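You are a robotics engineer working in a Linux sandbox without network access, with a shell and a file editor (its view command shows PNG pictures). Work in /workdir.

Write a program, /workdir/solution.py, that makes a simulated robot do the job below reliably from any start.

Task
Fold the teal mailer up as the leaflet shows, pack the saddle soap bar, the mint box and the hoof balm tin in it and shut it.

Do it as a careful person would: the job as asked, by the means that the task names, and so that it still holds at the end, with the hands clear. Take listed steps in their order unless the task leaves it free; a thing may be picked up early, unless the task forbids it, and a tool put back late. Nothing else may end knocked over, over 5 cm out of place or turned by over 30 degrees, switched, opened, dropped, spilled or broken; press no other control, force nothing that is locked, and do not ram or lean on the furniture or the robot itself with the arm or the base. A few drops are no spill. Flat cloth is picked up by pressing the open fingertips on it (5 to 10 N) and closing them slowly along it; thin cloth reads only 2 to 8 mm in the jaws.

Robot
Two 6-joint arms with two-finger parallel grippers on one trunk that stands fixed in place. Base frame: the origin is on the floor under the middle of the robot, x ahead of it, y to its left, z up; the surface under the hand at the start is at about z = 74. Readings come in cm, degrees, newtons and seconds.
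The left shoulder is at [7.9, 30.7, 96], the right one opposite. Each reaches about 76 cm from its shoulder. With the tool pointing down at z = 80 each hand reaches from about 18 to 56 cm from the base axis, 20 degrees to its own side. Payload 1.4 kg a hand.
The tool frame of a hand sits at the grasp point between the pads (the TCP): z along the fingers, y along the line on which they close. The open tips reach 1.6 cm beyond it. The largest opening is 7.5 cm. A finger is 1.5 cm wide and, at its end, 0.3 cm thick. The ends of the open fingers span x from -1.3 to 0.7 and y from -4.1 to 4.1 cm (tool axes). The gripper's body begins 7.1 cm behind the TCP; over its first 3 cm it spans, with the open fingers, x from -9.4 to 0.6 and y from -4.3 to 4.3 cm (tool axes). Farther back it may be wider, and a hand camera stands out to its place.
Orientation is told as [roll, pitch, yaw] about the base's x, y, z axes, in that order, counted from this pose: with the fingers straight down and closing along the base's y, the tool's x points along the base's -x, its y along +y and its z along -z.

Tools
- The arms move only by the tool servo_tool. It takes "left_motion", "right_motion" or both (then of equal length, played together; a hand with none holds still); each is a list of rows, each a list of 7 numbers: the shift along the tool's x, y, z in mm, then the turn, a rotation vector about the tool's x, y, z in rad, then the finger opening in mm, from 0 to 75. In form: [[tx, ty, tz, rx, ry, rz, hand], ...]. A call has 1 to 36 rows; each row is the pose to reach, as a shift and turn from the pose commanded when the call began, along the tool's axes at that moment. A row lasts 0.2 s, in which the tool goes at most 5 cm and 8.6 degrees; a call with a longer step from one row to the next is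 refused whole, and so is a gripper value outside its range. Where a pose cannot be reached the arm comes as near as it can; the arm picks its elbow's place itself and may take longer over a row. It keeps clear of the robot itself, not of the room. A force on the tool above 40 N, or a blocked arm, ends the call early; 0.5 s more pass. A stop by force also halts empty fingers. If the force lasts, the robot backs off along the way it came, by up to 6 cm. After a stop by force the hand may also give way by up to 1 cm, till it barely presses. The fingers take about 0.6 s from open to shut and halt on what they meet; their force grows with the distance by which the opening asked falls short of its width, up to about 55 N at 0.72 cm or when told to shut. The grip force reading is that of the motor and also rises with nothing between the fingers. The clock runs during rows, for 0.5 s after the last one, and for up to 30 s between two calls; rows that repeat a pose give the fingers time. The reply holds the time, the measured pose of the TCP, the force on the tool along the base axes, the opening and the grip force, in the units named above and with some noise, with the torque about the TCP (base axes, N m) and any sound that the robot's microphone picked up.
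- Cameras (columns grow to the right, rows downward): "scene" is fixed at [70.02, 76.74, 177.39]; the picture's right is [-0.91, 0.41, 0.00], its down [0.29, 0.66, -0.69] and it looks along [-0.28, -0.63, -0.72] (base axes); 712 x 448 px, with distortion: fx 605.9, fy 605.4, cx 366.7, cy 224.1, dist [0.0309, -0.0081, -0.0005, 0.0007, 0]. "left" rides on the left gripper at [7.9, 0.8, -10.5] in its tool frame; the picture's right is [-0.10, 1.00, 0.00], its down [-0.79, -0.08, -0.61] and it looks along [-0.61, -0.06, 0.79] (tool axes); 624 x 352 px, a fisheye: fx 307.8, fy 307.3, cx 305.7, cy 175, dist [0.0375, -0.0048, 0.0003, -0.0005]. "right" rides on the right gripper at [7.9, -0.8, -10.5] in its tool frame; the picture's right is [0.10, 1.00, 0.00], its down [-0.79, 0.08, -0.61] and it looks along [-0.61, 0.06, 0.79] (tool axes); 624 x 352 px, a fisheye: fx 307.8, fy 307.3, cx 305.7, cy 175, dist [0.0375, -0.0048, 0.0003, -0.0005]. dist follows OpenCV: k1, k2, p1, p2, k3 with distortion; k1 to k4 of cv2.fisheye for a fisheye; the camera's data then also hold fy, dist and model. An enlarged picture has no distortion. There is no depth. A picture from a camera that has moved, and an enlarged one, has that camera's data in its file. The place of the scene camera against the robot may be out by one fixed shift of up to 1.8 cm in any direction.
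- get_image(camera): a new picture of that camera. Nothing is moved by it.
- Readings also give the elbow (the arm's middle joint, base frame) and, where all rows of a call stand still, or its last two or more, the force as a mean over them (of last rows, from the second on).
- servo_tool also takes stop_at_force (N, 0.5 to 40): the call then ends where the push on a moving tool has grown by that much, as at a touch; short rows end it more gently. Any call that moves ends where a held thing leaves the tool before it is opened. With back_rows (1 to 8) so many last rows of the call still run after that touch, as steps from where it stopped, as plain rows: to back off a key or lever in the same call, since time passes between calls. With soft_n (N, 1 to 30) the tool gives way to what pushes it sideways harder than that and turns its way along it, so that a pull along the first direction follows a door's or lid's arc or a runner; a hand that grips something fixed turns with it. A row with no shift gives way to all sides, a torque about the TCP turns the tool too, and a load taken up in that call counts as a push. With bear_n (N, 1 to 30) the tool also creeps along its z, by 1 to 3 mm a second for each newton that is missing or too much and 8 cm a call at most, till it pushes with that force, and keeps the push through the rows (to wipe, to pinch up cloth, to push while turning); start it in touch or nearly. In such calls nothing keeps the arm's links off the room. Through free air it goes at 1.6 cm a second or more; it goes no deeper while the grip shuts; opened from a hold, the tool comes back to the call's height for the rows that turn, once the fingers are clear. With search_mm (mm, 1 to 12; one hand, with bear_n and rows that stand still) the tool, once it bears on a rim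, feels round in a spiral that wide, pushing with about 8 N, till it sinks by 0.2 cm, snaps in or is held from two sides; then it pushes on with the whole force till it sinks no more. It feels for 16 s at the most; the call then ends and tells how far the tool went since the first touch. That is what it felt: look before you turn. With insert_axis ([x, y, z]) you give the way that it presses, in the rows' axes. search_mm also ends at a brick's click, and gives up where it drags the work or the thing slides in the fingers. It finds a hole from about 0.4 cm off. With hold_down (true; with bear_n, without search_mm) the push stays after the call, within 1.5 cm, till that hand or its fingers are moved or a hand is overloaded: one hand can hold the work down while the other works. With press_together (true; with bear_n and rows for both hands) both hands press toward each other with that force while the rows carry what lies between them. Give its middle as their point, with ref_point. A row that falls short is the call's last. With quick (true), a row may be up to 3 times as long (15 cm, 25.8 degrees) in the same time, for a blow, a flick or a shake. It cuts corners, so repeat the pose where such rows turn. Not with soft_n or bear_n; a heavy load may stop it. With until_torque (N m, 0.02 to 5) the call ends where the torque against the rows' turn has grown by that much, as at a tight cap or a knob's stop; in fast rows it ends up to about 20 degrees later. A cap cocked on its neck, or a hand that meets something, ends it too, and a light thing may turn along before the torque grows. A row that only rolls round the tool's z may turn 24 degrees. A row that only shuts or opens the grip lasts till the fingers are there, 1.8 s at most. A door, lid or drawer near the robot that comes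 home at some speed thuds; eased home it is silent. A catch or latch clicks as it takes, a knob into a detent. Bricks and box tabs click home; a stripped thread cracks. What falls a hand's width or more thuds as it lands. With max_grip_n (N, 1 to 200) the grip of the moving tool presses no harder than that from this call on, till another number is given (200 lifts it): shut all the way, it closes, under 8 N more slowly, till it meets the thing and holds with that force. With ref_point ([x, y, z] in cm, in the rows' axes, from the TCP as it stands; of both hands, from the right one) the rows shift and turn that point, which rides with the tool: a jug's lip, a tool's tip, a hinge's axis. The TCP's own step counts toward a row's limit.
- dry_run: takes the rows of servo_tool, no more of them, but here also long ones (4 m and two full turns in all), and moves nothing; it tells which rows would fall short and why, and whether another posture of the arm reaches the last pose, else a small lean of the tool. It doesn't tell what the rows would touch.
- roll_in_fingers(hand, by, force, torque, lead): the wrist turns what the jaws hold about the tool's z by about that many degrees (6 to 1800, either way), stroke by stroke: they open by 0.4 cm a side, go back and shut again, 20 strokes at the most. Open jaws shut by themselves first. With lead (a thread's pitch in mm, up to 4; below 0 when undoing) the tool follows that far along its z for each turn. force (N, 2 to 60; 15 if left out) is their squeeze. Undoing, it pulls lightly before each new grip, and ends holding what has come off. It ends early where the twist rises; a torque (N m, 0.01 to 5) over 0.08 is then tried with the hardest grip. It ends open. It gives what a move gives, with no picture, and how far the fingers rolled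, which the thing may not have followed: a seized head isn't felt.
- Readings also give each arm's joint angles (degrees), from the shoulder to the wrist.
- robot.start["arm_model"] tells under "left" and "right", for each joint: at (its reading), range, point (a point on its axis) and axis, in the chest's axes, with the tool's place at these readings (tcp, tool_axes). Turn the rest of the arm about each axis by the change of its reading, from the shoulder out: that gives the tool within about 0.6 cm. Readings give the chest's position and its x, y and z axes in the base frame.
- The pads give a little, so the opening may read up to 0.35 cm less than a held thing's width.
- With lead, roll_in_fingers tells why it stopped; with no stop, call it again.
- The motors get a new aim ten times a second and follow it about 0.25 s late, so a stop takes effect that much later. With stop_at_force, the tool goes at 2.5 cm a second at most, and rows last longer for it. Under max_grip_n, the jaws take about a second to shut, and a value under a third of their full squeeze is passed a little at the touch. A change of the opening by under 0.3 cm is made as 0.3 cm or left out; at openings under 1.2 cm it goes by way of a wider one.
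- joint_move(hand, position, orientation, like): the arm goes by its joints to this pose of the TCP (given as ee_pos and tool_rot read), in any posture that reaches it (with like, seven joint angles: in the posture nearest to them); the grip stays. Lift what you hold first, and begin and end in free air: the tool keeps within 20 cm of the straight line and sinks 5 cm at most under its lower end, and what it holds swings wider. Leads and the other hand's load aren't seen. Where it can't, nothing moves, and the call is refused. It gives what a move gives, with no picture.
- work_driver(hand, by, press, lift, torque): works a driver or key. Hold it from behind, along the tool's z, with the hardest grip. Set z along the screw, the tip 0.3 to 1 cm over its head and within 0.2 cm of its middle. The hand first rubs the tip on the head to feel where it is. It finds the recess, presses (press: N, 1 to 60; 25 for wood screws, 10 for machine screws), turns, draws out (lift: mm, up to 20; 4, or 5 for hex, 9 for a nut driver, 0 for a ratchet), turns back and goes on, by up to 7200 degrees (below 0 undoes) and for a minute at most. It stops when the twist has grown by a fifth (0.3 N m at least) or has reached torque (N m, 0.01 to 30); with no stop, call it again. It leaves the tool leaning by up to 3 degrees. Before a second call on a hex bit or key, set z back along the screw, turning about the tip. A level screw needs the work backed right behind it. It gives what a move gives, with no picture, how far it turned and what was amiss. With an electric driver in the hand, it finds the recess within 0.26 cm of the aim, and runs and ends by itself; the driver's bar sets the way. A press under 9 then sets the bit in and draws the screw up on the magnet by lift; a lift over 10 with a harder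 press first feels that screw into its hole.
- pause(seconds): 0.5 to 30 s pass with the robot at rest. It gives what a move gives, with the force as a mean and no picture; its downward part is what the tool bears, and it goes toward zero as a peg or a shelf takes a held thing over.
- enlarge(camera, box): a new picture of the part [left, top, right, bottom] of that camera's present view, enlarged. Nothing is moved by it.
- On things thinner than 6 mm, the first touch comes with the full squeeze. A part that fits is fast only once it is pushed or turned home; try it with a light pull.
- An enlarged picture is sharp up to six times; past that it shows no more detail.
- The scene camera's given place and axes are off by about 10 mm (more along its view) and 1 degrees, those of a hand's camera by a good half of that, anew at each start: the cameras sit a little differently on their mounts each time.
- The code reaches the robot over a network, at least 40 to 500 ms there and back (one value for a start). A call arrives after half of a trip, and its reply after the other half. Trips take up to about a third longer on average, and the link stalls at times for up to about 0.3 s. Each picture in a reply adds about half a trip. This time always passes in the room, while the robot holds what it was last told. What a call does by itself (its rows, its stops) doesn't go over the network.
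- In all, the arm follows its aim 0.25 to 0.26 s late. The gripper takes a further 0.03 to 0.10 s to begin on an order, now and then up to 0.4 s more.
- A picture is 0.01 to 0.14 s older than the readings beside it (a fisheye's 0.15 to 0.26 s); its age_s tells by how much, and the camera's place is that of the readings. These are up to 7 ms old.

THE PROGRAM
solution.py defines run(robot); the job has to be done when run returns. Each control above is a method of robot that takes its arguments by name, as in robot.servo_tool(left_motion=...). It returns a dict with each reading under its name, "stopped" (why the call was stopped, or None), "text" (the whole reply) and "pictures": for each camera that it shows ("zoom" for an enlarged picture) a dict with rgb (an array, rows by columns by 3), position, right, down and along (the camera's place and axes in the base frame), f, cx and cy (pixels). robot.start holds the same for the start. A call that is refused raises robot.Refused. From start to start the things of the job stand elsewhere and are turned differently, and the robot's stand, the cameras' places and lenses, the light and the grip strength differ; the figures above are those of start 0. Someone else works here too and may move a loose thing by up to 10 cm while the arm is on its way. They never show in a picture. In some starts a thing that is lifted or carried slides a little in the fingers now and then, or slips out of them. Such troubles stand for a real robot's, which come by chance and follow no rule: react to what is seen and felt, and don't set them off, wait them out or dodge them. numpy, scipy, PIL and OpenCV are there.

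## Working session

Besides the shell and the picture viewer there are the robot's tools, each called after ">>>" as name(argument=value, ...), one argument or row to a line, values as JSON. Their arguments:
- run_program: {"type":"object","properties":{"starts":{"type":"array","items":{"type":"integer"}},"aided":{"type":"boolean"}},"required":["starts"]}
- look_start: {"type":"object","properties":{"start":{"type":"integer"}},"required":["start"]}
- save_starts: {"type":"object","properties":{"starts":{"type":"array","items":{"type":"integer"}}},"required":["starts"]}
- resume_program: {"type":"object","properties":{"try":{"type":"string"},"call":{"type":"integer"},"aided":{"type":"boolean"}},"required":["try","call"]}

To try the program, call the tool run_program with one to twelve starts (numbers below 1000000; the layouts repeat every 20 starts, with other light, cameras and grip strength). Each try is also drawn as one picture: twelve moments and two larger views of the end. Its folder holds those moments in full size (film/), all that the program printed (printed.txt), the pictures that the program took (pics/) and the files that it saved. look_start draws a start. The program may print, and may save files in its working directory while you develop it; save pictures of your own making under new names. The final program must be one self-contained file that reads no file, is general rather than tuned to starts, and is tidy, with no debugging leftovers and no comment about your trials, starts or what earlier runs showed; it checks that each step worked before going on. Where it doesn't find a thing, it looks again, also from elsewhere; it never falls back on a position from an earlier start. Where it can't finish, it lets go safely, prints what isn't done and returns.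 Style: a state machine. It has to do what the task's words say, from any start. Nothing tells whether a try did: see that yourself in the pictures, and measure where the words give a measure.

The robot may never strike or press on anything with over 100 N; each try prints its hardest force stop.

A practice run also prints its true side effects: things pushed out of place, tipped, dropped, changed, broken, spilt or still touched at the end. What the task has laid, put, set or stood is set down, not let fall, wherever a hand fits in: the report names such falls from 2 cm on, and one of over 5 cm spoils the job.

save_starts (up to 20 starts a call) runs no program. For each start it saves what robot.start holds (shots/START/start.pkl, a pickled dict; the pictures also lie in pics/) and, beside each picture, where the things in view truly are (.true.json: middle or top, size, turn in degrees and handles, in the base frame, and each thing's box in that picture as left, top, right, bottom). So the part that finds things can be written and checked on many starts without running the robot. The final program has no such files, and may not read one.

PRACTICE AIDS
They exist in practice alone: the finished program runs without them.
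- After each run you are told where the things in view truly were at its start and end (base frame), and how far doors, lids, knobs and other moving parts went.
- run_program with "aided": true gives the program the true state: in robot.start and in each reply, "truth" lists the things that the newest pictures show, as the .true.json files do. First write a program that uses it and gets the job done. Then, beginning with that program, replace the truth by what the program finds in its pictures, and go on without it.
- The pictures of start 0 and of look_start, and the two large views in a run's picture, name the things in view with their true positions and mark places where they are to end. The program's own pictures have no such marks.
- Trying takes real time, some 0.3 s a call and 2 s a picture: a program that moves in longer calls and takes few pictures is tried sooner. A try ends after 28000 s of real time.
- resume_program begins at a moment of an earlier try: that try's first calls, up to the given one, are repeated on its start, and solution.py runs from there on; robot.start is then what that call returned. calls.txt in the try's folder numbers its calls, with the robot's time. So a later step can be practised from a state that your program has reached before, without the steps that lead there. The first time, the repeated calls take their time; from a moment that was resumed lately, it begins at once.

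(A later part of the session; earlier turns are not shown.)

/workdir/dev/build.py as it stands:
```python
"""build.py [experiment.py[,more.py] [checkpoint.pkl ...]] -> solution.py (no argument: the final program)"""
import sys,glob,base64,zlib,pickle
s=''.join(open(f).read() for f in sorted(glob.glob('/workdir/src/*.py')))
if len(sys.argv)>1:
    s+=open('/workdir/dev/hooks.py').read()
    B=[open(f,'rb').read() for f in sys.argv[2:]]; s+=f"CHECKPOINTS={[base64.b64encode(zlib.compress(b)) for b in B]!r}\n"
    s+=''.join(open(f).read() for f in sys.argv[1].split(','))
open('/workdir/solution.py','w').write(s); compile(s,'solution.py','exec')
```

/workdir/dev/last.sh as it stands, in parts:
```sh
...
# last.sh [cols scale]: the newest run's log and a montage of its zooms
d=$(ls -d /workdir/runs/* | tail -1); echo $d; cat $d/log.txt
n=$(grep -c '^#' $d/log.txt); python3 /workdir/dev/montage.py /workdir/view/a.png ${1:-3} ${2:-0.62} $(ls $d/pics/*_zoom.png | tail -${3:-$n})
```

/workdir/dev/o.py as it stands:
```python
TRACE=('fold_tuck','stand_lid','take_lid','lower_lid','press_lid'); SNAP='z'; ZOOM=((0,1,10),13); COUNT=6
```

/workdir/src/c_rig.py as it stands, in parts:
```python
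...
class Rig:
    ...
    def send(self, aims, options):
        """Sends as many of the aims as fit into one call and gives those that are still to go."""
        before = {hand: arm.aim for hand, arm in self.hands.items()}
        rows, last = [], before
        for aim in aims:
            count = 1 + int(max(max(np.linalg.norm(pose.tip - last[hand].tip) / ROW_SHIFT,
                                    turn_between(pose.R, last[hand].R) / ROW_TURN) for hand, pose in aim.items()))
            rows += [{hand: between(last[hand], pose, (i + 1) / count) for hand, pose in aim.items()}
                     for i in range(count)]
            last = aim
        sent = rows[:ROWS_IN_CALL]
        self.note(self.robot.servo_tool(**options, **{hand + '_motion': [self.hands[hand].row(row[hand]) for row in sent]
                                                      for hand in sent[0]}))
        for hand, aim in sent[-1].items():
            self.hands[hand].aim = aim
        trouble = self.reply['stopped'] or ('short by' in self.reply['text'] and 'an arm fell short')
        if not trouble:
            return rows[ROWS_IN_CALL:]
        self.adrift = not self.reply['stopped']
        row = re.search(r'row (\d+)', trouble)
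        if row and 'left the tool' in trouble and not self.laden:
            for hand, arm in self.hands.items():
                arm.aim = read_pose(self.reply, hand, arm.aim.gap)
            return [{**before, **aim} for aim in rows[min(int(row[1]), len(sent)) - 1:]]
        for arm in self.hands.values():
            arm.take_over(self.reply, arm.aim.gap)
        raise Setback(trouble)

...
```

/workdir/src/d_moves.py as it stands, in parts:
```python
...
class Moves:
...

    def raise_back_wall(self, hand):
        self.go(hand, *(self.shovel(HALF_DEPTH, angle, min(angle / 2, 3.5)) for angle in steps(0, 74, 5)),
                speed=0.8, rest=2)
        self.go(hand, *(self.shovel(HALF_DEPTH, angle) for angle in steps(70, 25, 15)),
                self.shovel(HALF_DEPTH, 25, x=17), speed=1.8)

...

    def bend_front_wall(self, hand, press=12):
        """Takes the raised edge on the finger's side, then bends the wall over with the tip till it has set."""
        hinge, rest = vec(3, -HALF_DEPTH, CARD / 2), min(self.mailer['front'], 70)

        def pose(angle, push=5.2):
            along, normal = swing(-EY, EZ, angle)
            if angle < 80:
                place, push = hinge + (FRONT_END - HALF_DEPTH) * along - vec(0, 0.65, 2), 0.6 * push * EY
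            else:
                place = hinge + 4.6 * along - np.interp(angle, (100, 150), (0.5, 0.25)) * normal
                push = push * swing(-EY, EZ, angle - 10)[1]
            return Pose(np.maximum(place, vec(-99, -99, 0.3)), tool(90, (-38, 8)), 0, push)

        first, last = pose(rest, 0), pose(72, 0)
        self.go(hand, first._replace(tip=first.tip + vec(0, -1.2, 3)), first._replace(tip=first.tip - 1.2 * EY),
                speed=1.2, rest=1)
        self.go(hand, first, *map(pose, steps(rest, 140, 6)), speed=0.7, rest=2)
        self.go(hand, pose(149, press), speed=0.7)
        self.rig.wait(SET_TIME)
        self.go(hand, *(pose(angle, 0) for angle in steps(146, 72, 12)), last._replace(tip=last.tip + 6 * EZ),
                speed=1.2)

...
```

View /workdir/view/a.png

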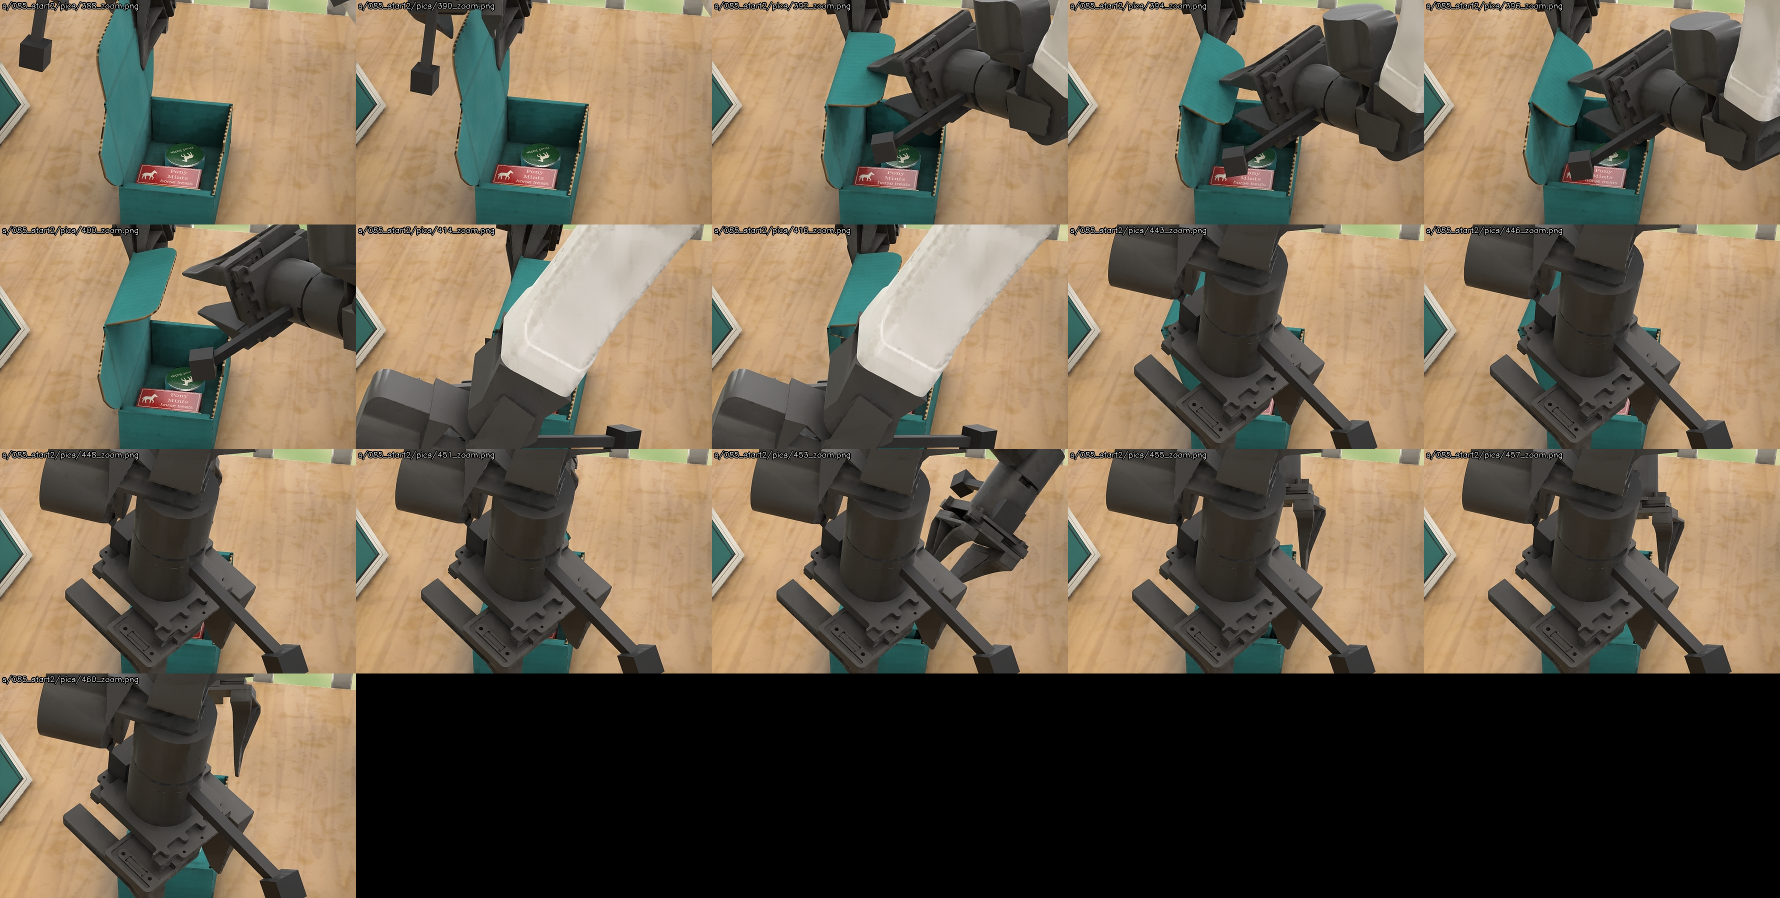

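View /workdir/runs/085_start2/film.png

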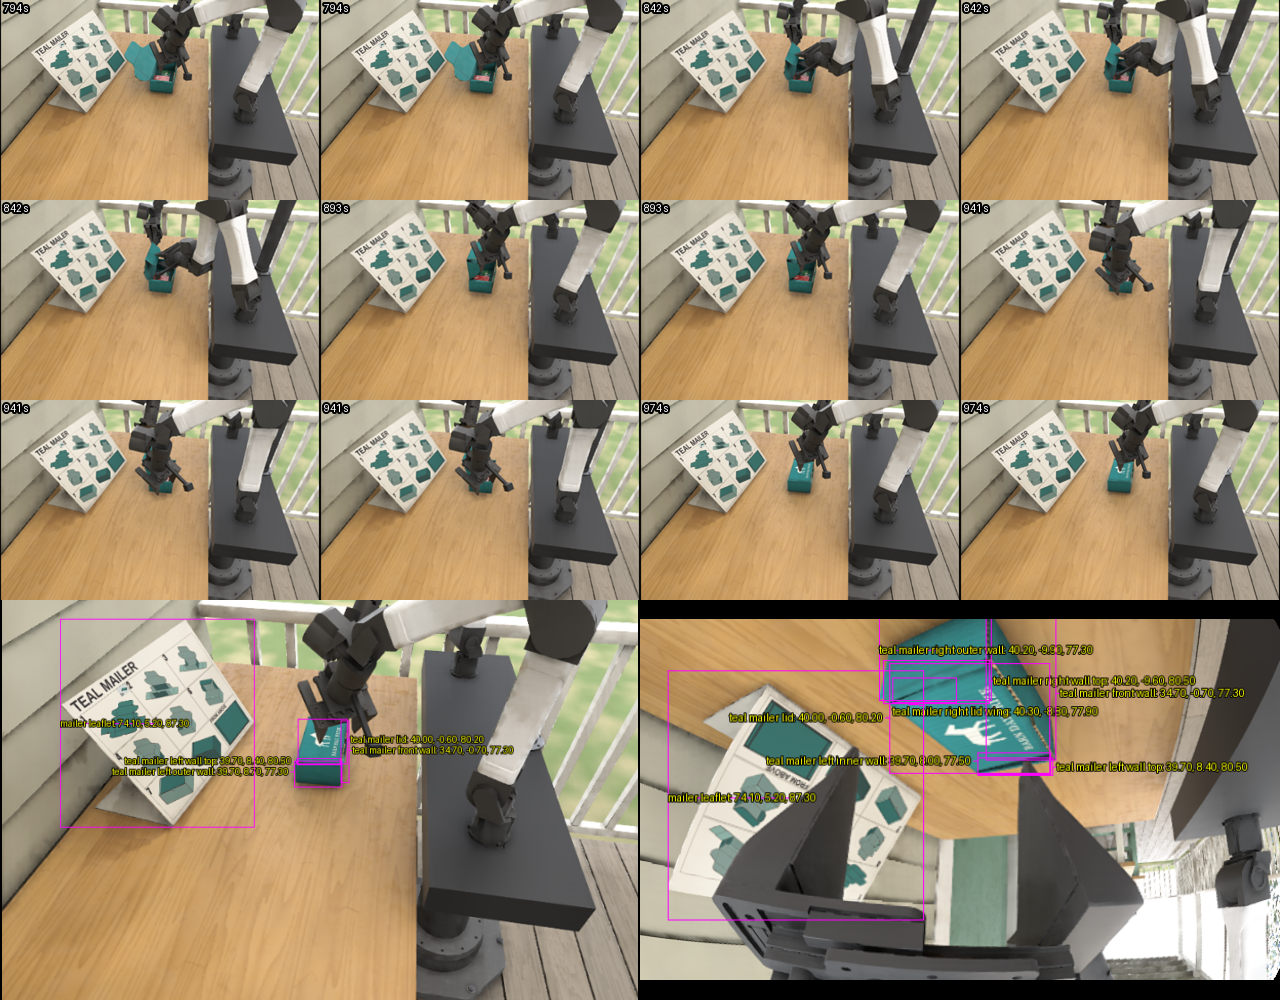

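```bash
cd /workdir; sed -n '110,/^def tint/p' src/b_model.py
```

```text
    def near(self, other, distance, angle):
        return np.linalg.norm(self.origin - other.origin) < distance and abs(wrap(self['yaw'] - other['yaw'])) < angle

    def world(self, point):
        return self.origin + np.asarray(point, float) @ self.R.T

    def local(self, point):
        return (point - self.origin) @ self.R

    def place(self, numbers, points):
        """Where points of the flat blank, each on its panel, now are in the room."""
        return np.einsum('...ij,...j->...i', self.turns[numbers], points) + self.shifts[numbers]

    def cast(self, eye, rays, memory=None):
        """For each ray: the distance to the card, and whether it meets a teal face there and not a cut edge.
        memory keeps each panel's last result for the same rays."""
        memory = {} if memory is None else memory
        distance, teal = np.full(len(rays), np.inf), np.zeros(len(rays), bool)
        for number, (turn, shift) in enumerate(zip(self.turns, self.shifts)):
            key = turn.tobytes() + shift.tobytes()
            if memory.get(number, [None])[0] != key:
                memory[number] = key, *meet_panel(number, (eye - shift) @ turn, rays @ turn)
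            _, index, reach, face = memory[number]
            nearer = reach < distance[index]
            distance[index[nearer]], teal[index[nearer]] = reach[nearer], face[nearer]
        return distance, teal


def meet_panel(number, eye, rays):
    """The rays, in the flat blank's frame, that meet this panel: their numbers, distances, and which meet its face."""
    faces = (vec(0, CARD)[:, None] - eye[2]) / (rays[:, 2] + 1e-9)
    near, far = faces.min(0), faces.max(0)
    first, second = (panel_at(eye[:2] + rays[:, :2] * reach[:, None]) for reach in (near, far))
    index = np.flatnonzero(((first == number) | (second == number)) & (near > 0))
    return index, np.where(first == number, near, far)[index], first[index] >= 0


# ---------------------------------------------------------------- pictures

class View:
    """A hand camera's picture with the camera's pose and the joint readings that go with it."""

    def __init__(self, hand, picture, q, lead, pose):
        self.hand, self.q, self.lead = hand, q, lead
        self.eye, self.axes = pose
        self.focal, self.centre = vec(picture['f'], picture['fy']), vec(picture['cx'], picture['cy'])
        self.lens = np.r_[np.asarray(picture['dist'])[::-1], 1]
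        self.rgb = np.asarray(picture['rgb'])
        colour = self.rgb.astype(np.float32)
        red, green, blue = np.moveaxis(colour, -1, 0)
        bright = colour.mean(-1)
        self.teal = ((green + blue) / 2 - red) / (bright + 20)
        smooth = cv2.blur(colour, (3, 3))
        grey = (np.ptp(smooth, axis=-1) < 0.2 * bright + 8) & (smooth @ vec(-0.5, 1, -0.5) < 0.07 * bright + 4) & (bright < 130)
        robot = cv2.morphologyEx(grey.astype(np.uint8), cv2.MORPH_OPEN, np.ones((5, 5), np.uint8))
        self.hidden = cv2.dilate(robot, np.ones((7, 7), np.uint8)).astype(np.float32)

    def wood(self):
        """Where the picture shows the table's top, which is what most of its warm parts show."""
        colour = cv2.blur(self.rgb.astype(np.float32), (3, 3))
        warmth = (colour[..., 0] - colour[..., 2]) / (colour.mean(-1) + 20)
        return (warmth > 0.55 * np.percentile(warmth[self.hidden < 0.5], 75)).astype(np.float32)

    def project(self, points, pose=None):
        eye, axes = pose or (self.eye, self.axes)
        p = (points - eye) @ axes
        off = np.linalg.norm(p[..., :2], axis=-1, keepdims=True) + 1e-9
        angle = np.minimum(np.arctan2(off, p[..., 2:]), 1.6)
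        return self.centre + self.focal * p[..., :2] / off * angle * np.polyval(self.lens, angle ** 2)

    def rays(self, pixels):
        p = (pixels - self.centre) / self.focal
        off = angle = np.linalg.norm(p, axis=-1, keepdims=True) + 1e-9
        for _ in range(5):
            angle = off / np.polyval(self.lens, np.minimum(angle, 1.6) ** 2)
        return np.concatenate([p / off * np.sin(angle), np.cos(angle)], -1) @ self.axes.T


def sample(image, pixels, outside=np.nan):
    pixels = np.ascontiguousarray(pixels, np.float32)
    return cv2.remap(image, pixels, None, cv2.INTER_LINEAR, borderMode=cv2.BORDER_CONSTANT, borderValue=outside)


Edges = namedtuple('Edges', 'index target normal offset found')


def match_edges(view, mailer, reach, chosen=None):
    """Where the teal ends in the picture, within reach pixels of each rim point that should show it."""
    index = np.arange(len(RIM_PANEL)) if chosen is None else np.flatnonzero(chosen)
    points = mailer.place(RIM_PANEL[index], RIM_POINT[index])
    pixels = view.project(points)
    along = view.project(mailer.place(RIM_PANEL[index], RIM_POINT[index] + 0.1 * RIM_DIRECTION[index])) - pixels
    normal = unit(along)[:, ::-1] * [1, -1]
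    sides = np.concatenate([pixels - 0.7 * normal, pixels + 0.7 * normal])
    distance, teal = (part.reshape(2, -1) for part in mailer.cast(view.eye, view.rays(sides)))
    keep = (teal[0] != teal[1]) & (distance.min(0) > np.linalg.norm(points - view.eye, axis=1) - 0.6)
    keep &= (sample(view.hidden, pixels[None], 1)[0] < 0.5) & (np.linalg.norm(along, axis=1) > 0.2)
    index, pixels, normal = index[keep], pixels[keep], (normal * np.where(teal[:1].T, 1, -1))[keep]
    if not len(index):
        return Edges(index, pixels, normal, np.zeros(0), np.zeros(0, bool))
    steps = np.arange(-reach - 2.5, reach + 2.6, 0.5)
    profile = np.nan_to_num(sample(view.teal, pixels[:, None] + normal[:, None] * steps[:, None]))
    drop = profile[:, :-4] - profile[:, 4:]
    score = np.where(profile[:, :-10] > 0.2, drop[:, 3:-3], 0) * (1 - 0.3 * np.abs(steps[5:-5]) / reach)
    best, row = score.argmax(1), np.arange(len(index))
    before, peak, after = (drop[row, best + k] for k in (2, 3, 4))
    offset = steps[5:-5][best] + 0.25 * np.clip((before - after) / np.minimum(before - 2 * peak + after, -1e-6), -2, 2)
    return Edges(index, pixels + normal * offset[:, None], normal, offset, score[row, best] > 0.1)


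def edge_errors(view, mailer, edges, pose=None):
    pixels = view.project(mailer.place(RIM_PANEL[edges.index], RIM_POINT[edges.index]), pose)
    return ((pixels - edges.target) * edges.normal).sum(1)[edges.found]


def robust_step(errors, x, spread, scale):
    """Two reweighted Gauss-Newton steps on errors(x), with x held near 0 by its spread; also x's information."""
    for _ in range(2):
        error = errors(x)
        jacobian = np.stack([(errors(x + step) - error) / 0.01 for step in 0.01 * np.eye(len(x))], 1)
        weighted = jacobian.T / (1 + (error / scale) ** 2) / (4 * scale) ** 2
        information = weighted @ jacobian
        x = x - np.linalg.solve(information + np.diag(spread ** -2.0), weighted @ error + x / spread ** 2)
    return x, information


def nudged(pose, x):
    return pose[0] + x[:3], rotvec(x[3:]) @ pose[1]


def fit_camera(view, mailer):
    """Moves the view's camera till the mailer fits its picture; gives the count of edge points that agree."""
    start, x = (view.eye, view.axes), np.zeros(6)
    for reach in (36, 28, 20, 14, 9, 5, 3, 2):
        edges = match_edges(view, mailer, reach)
        x, view.information = robust_step(lambda y: edge_errors(view, mailer, edges, nudged(start, y)),
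                                          x, vec(2, 2, 2, 5, 5, 5), max(reach / 4, 0.6))
        view.eye, view.axes = nudged(start, x)
    agree = (np.abs(edge_errors(view, mailer, edges)) < 1.2).sum()
    return agree if agree > 0.7 * len(edges.index) else 0


MAP_STEP = 0.5
MAP_X, MAP_Y = np.arange(0, 90, MAP_STEP), np.arange(-75, 75, MAP_STEP)
MAP_POINTS = np.stack([*np.meshgrid(MAP_X, MAP_Y), np.full((len(MAP_Y), len(MAP_X)), TABLE)], -1)
POSE_NOISE = np.diag(vec(0.05, 0.05, 0.05, 0.12, 0.12, 0.12) ** 2)


def search_blank(views):
    """The flat blank's rough place, by sliding its shape over the pictures as laid on the table."""
    evidence = 0
    for view in views:
        pixels = view.project(MAP_POINTS)
        evidence = evidence + np.clip(5 * sample(view.teal, pixels, 0), -1, 1) * (sample(view.hidden, pixels, 1) < 0.5)
    evidence = np.pad(evidence.astype(np.float32), 60)
    grid = np.stack([*np.meshgrid(*[np.arange(-60, 61) * MAP_STEP] * 2), np.zeros((121, 121))], -1)
    results = []
    for yaw in range(-180, 180, 4):
        shape = (panel_at(grid @ rot(EZ, yaw)) >= 0).astype(np.float32)
        scores = cv2.matchTemplate(evidence, 2 * shape - cv2.dilate(shape, np.ones((13, 13))), cv2.TM_CCORR)
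        _, score, _, (column, row) = cv2.minMaxLoc(scores)
        results.append((score / shape.sum(), MAP_X[column], MAP_Y[row], yaw))
    score, x, y, yaw = max(results)
    return Mailer({'x': x, 'y': y, 'yaw': yaw}) if score > 0.3 else None


def calibrate(arms, sessions):
    """Fits both arms' errors to sessions of (blank, views whose cameras were fitted to that blank). Gives the
    blanks' true places and each view's misfit; the views' cameras are moved along with their blank."""
    seen = [(number, view, blank.local(view.eye), blank.R.T @ view.axes,
             np.linalg.cholesky(np.linalg.inv(np.linalg.inv(view.information + 1e-3 * np.eye(6)) + POSE_NOISE)).T)
            for number, (blank, views) in enumerate(sessions) for view in views]
    count = 2 * len(Arm.PRIOR)

    def misfits(x):
        for arm, errors in zip(arms.values(), x[:count].reshape(2, -1)):
            arm.errors = Arm.PRIOR + errors * Arm.SPREAD
        rows = []
        for number, view, eye, axes, weight in seen:
            *origin, yaw = x[count:].reshape(-1, 3)[number]
            R, arm = rot(EZ, yaw), arms[view.hand]
            view.eye, view.axes = vec(*origin, TABLE) + R @ eye, R @ axes
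            eye, axes = arm.camera(view.q + arm.deviation(view.q, view.lead))
            rows.append(weight @ np.r_[eye - view.eye, logrot(axes @ view.axes.T)])
        return np.array(rows)

    first = np.r_[np.ravel([(arm.errors - Arm.PRIOR) / Arm.SPREAD for arm in arms.values()]),
                  [blank[key] for blank, _ in sessions for key in PLACE]]
    x = least_squares(lambda y: np.r_[misfits(y).ravel(), y[:count]], first, method='lm', ftol=1e-4).x
    misfit = np.sqrt((misfits(x) ** 2).mean(1))
    return [blank.but(dict(zip(PLACE, place))) for (blank, _), place in zip(sessions, x[count:].reshape(-1, 3))], misfit


class Evidence:
    """Rays through a picture, each weighted by how well a teal face would explain its pixels."""

    def __init__(self, view, centre):
        typical = np.percentile(np.r_[view.teal[view.teal > 0.25], 0.5], 70)
        teal = np.clip(view.teal / typical, 0, 1)
        smooth, free = cv2.GaussianBlur(teal, (0, 0), 2.5), view.hidden < 0.5
        grid = np.zeros_like(free)
        grid[3::6, 3::6] = True
        rim = (np.abs(teal - smooth) > 0.12) & (smooth > 0.15) & (np.indices(teal.shape).sum(0) % 3 == 0)
        weight = 36 * grid * np.clip(4 * teal - 2.2, -1, 0.7) + 15 * rim * (teal - smooth)
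        rows, columns = np.nonzero((grid | rim) & free)
        rays = view.rays(np.c_[columns, rows])
        near = np.linalg.norm(np.cross(centre - view.eye, rays), axis=1) < 27
        self.eye, self.rays, self.weight, self.memory = view.eye, rays[near], weight[rows, columns][near], {}

    def score(self, mailer):
        return self.weight[mailer.cast(self.eye, self.rays, self.memory)[1]].sum()


RANGES = {'front': (0, 120), 'back': (0, 120), 'lid': (-70, 95), 'tuck': (-20, 120), 'ear': (-70, 130),
          'wing': (-40, 130), 'outer': (0, 92), 'top': (0, 100), 'inner': (0, 110)}
SIDE_STATES = [(0, 0, 0), (15, 0, 5), (45, 5, 10), (45, 20, 60), (60, 40, 80), (75, 60, 100), (90, 84, 96)]


def alternatives(mailer, name):
    """Other ways in which this crease, and those that go with it, may stand."""
    *hand, kind = name.split()
    angles = np.arange(*RANGES[kind], 5.0)
    changes = [{name: angle} for angle in angles]
    if kind == 'back':
        changes += [{'back': angle, 'lid': mailer['lid'] + share * (mailer['back'] - angle)}
                    for angle in angles for share in (1, 1.5) if abs(mailer['back'] - angle) < 25]
    if kind == 'lid':
        changes += [{'lid': angle, 'tuck': 180 - angle} for angle in np.arange(60, 92, 2.5)]
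    if kind == 'outer':
        changes += [dict(zip(side_creases(*hand), state)) for state in SIDE_STATES]
    return changes


def side_creases(hand):
    return [f'{hand} {part}' for part in ('outer', 'top', 'inner', 'front ear', 'back ear')]


def fit_edges(views, mailer, creases, reach):
    """Fits the mailer, and a little each camera, to the edges in the pictures; also gives the share that agree."""
    keys, edges = PLACE + creases, [match_edges(view, mailer, reach) for view in views]
    spread = np.r_[2, 2, 5, np.full(len(creases), 6), np.tile(vec(0.1, 0.1, 0.1, 0.25, 0.25, 0.25), len(views))]

    def moved(x):
        return mailer.but({key: mailer[key] + change for key, change in zip(keys, x)})

    def errors(x):
        shape, nudges = moved(x), x[len(keys):].reshape(-1, 6)
        return np.concatenate([edge_errors(view, shape, found, nudged((view.eye, view.axes), nudge))
                               for view, found, nudge in zip(views, edges, nudges)])

    x = robust_step(errors, np.zeros(len(spread)), spread, max(reach / 5, 0.6))[0]
    return moved(x), (np.abs(errors(x)) < 1.5).sum() / max(sum(len(found.index) for found in edges), 150)


def own_edges(view, mailer, name):
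    """A judge of how well one panel's rim meets those edges in the picture that no other panel explains."""
    own = RIM_PANEL == NAMES.index(name)
    others = match_edges(view, mailer, 3, ~own)
    taken = KDTree(others.target[others.found])

    def judge(other):
        edges = match_edges(view, other, 4, own)
        return (taken.query(edges.target[edges.found])[0] > 4).sum() - (~edges.found).sum()

    return judge


def estimate(views, expected, creases):
    """The mailer as the pictures show it, and the share of its edges that they bear out.
    The other creases, and those that can't be seen, stay as expected."""
    evidence = [Evidence(view, expected.world(vec(0, 4, 4))) for view in views]

    def best(mailer, changes, judges=()):
        def merit(other):
            surprise = np.minimum([abs(other[name] - expected[name]) for name in creases], 30).sum()
            sunk = np.maximum(TABLE - 0.4 - other.place(RIM_PANEL[::20], RIM_POINT[::20])[:, 2], 0).sum()
            return (sum(part.score(other) for part in evidence) + 20 * sum(judge(other) for judge in judges)
                    - 5 * surprise - 100 * sunk)

        return max([mailer] + [mailer.but(change) for change in changes], key=merit)

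    mailer = expected
    for sizes, reaches in (((4, 2, 1, 0.5), (10, 7, 5)), ((0.5,), (6, 5, 4, 3)), ((), (4, 3, 2))):
        for size in sizes:
            before = None
            while mailer is not before:
                before, mailer = mailer, best(mailer, [{key: mailer[key] + sign * size * (3 if key == 'yaw' else 1)}
                                                       for key in PLACE for sign in (-1, 1)])
        for name in creases:
            judges = [own_edges(view, mailer, name) for view in views if not sizes]
            mailer = best(mailer, alternatives(mailer, name), judges)
        for reach in reaches:
            mailer, agreement = fit_edges(views, mailer, creases, reach)
    return mailer, agreement


# ---------------------------------------------------------------- the table and the things on it

def on_map(layer, points):
    cells = np.round((points[..., :2] - MAP_POINTS[0, 0, :2]) / MAP_STEP).astype(int)
    return layer[np.clip(cells[..., 1], 0, len(MAP_Y) - 1), np.clip(cells[..., 0], 0, len(MAP_X) - 1)]


def depth_inside(region):
    """Each map cell's distance from the region's rim, above 0 inside."""
    inside, outside = (cv2.distanceTransform(part.astype(np.uint8), cv2.DIST_L2, 5) for part in (region, ~region))
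    return MAP_STEP * (inside - outside)


class Ground:
    """Maps of how far each place lies inside the table top, and before whatever stands behind the free top."""

    def __init__(self, views, blank):
        top = panel_at(blank.local(MAP_POINTS)) >= 0
        for view in views:
            top |= sample(view.wood(), view.project(MAP_POINTS), 0) > 0.5
        top = depth_inside(depth_inside(depth_inside(top) > 0.9) > -5.5) > 4.5
        parts = cv2.connectedComponents(top.astype(np.uint8))[1]
        top = parts == on_map(parts, blank.origin)
        behind = np.any([on_map(top, share * MAP_POINTS) for share in np.arange(0.5, 1, 0.05)], 0)
        self.table, self.room = depth_inside(top), depth_inside(top | ~behind)


Item = namedtuple('Item', 'name length width height colour slot')
Spot = namedtuple('Spot', 'centre heading fit')
ITEMS = [Item('saddle soap bar', 7.2, 4.4, 1.8, 'yellow', -4.0),
         Item('mint box', 7.6, 4.0, 1.7, 'red', 1.4),
         Item('hoof balm tin', 5.0, 5.0, 1.8, 'green', 5.0)]


def tint(view, item):
```

```bash
cd /workdir && cat > dev/sum.py <<'E'
"""sum.py RUN [-v]: compact logs of a run"""
import sys,glob,re
KEY={'crease':'front back lw rw','back_wall':'back lid lbe rbe','front_wall':'front back lfe rfe','ears':'front back lfe lbe rfe rbe','side':'front back','tuck':'lid tuck lw rw','wing':'lid tuck lw rw','close':'back lid tuck lw rw','press':'back lid tuck lw rw','pack':'lid','shift':'','calibrate':'','lock':''}
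for d in sorted(glob.glob(f'/workdir/runs/{sys.argv[1]}*')):
    out=[]; st=''
    for l in open(d+'/log.txt'):
        l=l.rstrip()
        if m:=re.match(r'(\d+) t(\d+) (\S+) ?(.*)',l): st=m[3]; out.append(f"\n {m[1]} {m[3]}{' '+m[4].split()[-1] if m[4] else ''}:" if st in('survey','crease','ears','pack','tuck') and not(st=='ears' and 'ears' in ''.join(out[-4:])) else f" | {m[1]} {m[3]}{' '+m[4].split()[-1] if m[4] else ''}:")
        elif m:=re.match(r'  saw a(\S+) (M\S+) ([^|]*)(?:\| \[(.*?)\] ?(.*))?',l):
            v=dict(p.split('=') for p in m[3].split()); keys=KEY.get(st,'').split()
            if st=='side': keys+=[h+p for h in 'lr' for p in 'oti' if h+p in v and v[h+p]!='90' and abs(int(v[h+p]))>9]
            err=[e for e in (m[5] or '').split() if not re.match(r'[lr][ti][+-](\d|1[0-2])$',e) and not re.match(r'\w+[+-][5-7]$',e)]
            pe=[float(x) for x in (m[4] or '0').split()]
            out.append(' '+' '.join(([m[2]] if st in('shift','calibrate','side','close') else [])+[f'{k}{v[k]}' for k in keys if k in v]+(['a'+m[1]] if float(m[1])<.7 else [])+(['ERR']+err if err else [])+([f'PERR{pe}'] if max(map(abs,pe[:2]))>.5 else [])))
        elif m:=re.match(r'  find (\w+) (None|\[(.*?)\] (\S+) f(\S+))',l): out.append(f" {m[1][0]}"+('-' if m[2]=='None' else '('+','.join(f'{float(x):.0f}' if st!='pack' or abs(float(m[3].split()[0]))>9 else f'{float(x):.1f}' for x in m[3].split())+(f' f{m[5]}' if float(m[5])<.5 else '')+')'))
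        elif 'heard: click' in l: out.append(' click')
        elif 'left the tool' in l and st in('side','close','lock'): pass
        elif m:=re.match(r'  cal (\d+) of (\d+).*off (.*)',l): out.append(f' cal{m[1]}/{m[2]}{m[3].replace("  "," ")}')
        elif l.startswith('   !'): out.append(' ['+re.sub(r"\['stopped.*|; the commanded.*",'',l[3:])[:110]+']')
        elif l.startswith('    '):
            if '-v' in sys.argv: out.append('\n'+l)
        else: out.append(' '+l.strip())
    print(d.split('/')[-1]+re.sub(r'( \w\([^)]*\))\1+',r'\1',''.join(out)))
E
python3 dev/sum.py 083_start2; : > dev/o.py; python3 dev/build.py dev/w.py,dev/o.py
```

```text
083_start2
 0 survey: cal8/10[ 1.09 -0.24 -0.04] s(42,51) m(50,35) b(43,-19) places M(36.5,0.0,-90)  M(38.5,0.0,-90)  right | 16 park tin: b(44,-19) b(43,-24) b(51,-29) | 35 shift: M(36.9,2.3,-90) | 42 shift: M(36.9,0.8,-91) | 49 calibrate: cal18/18[ 0.61 -0.07 -0.52] M(36.5,0.9,-91)
 92 crease: front19 back36 rw13 | 121 shift: M(38.1,0.3,-90) | 128 back_wall: back87 lid-38 lbe-38 rbe-38 | 145 front_wall: front88 back88 lfe-23 rfe-22
 157 ears left: front88 back80 lfe99 lbe95 rfe-23 rbe-35 | 177 ears right: front89 back67 lfe100 lbe96 rfe101 rbe91 | 197 side right: click M(40.1,0.8,-89) front89 back90 | 226 side left: click M(40.9,0.0,-89) front89 back90 | 252 shift: M(39.0,0.0,-91)
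 262 pack bar: s(42,51) s(-4.5,1.0) lid-48
 280 pack box: m(50,33) m(51,34) m(50,34) m(0.8,1.6) lid-50
 300 pack tin: b(51,-30) b(50,-30) b(4.5,-0.3) lid-49
 323 tuck: lid-10 tuck35 lw91 rw8
 357 tuck: lid-8 tuck11 lw92 rw7 | 380 shift: M(39.2,-0.4,-91)
 390 tuck: lid-6 tuck22 lw92 rw8
 413 tuck: lid-6 tuck21 lw91 rw8 Not done: tuck and what follows it. end 436 t1098
```

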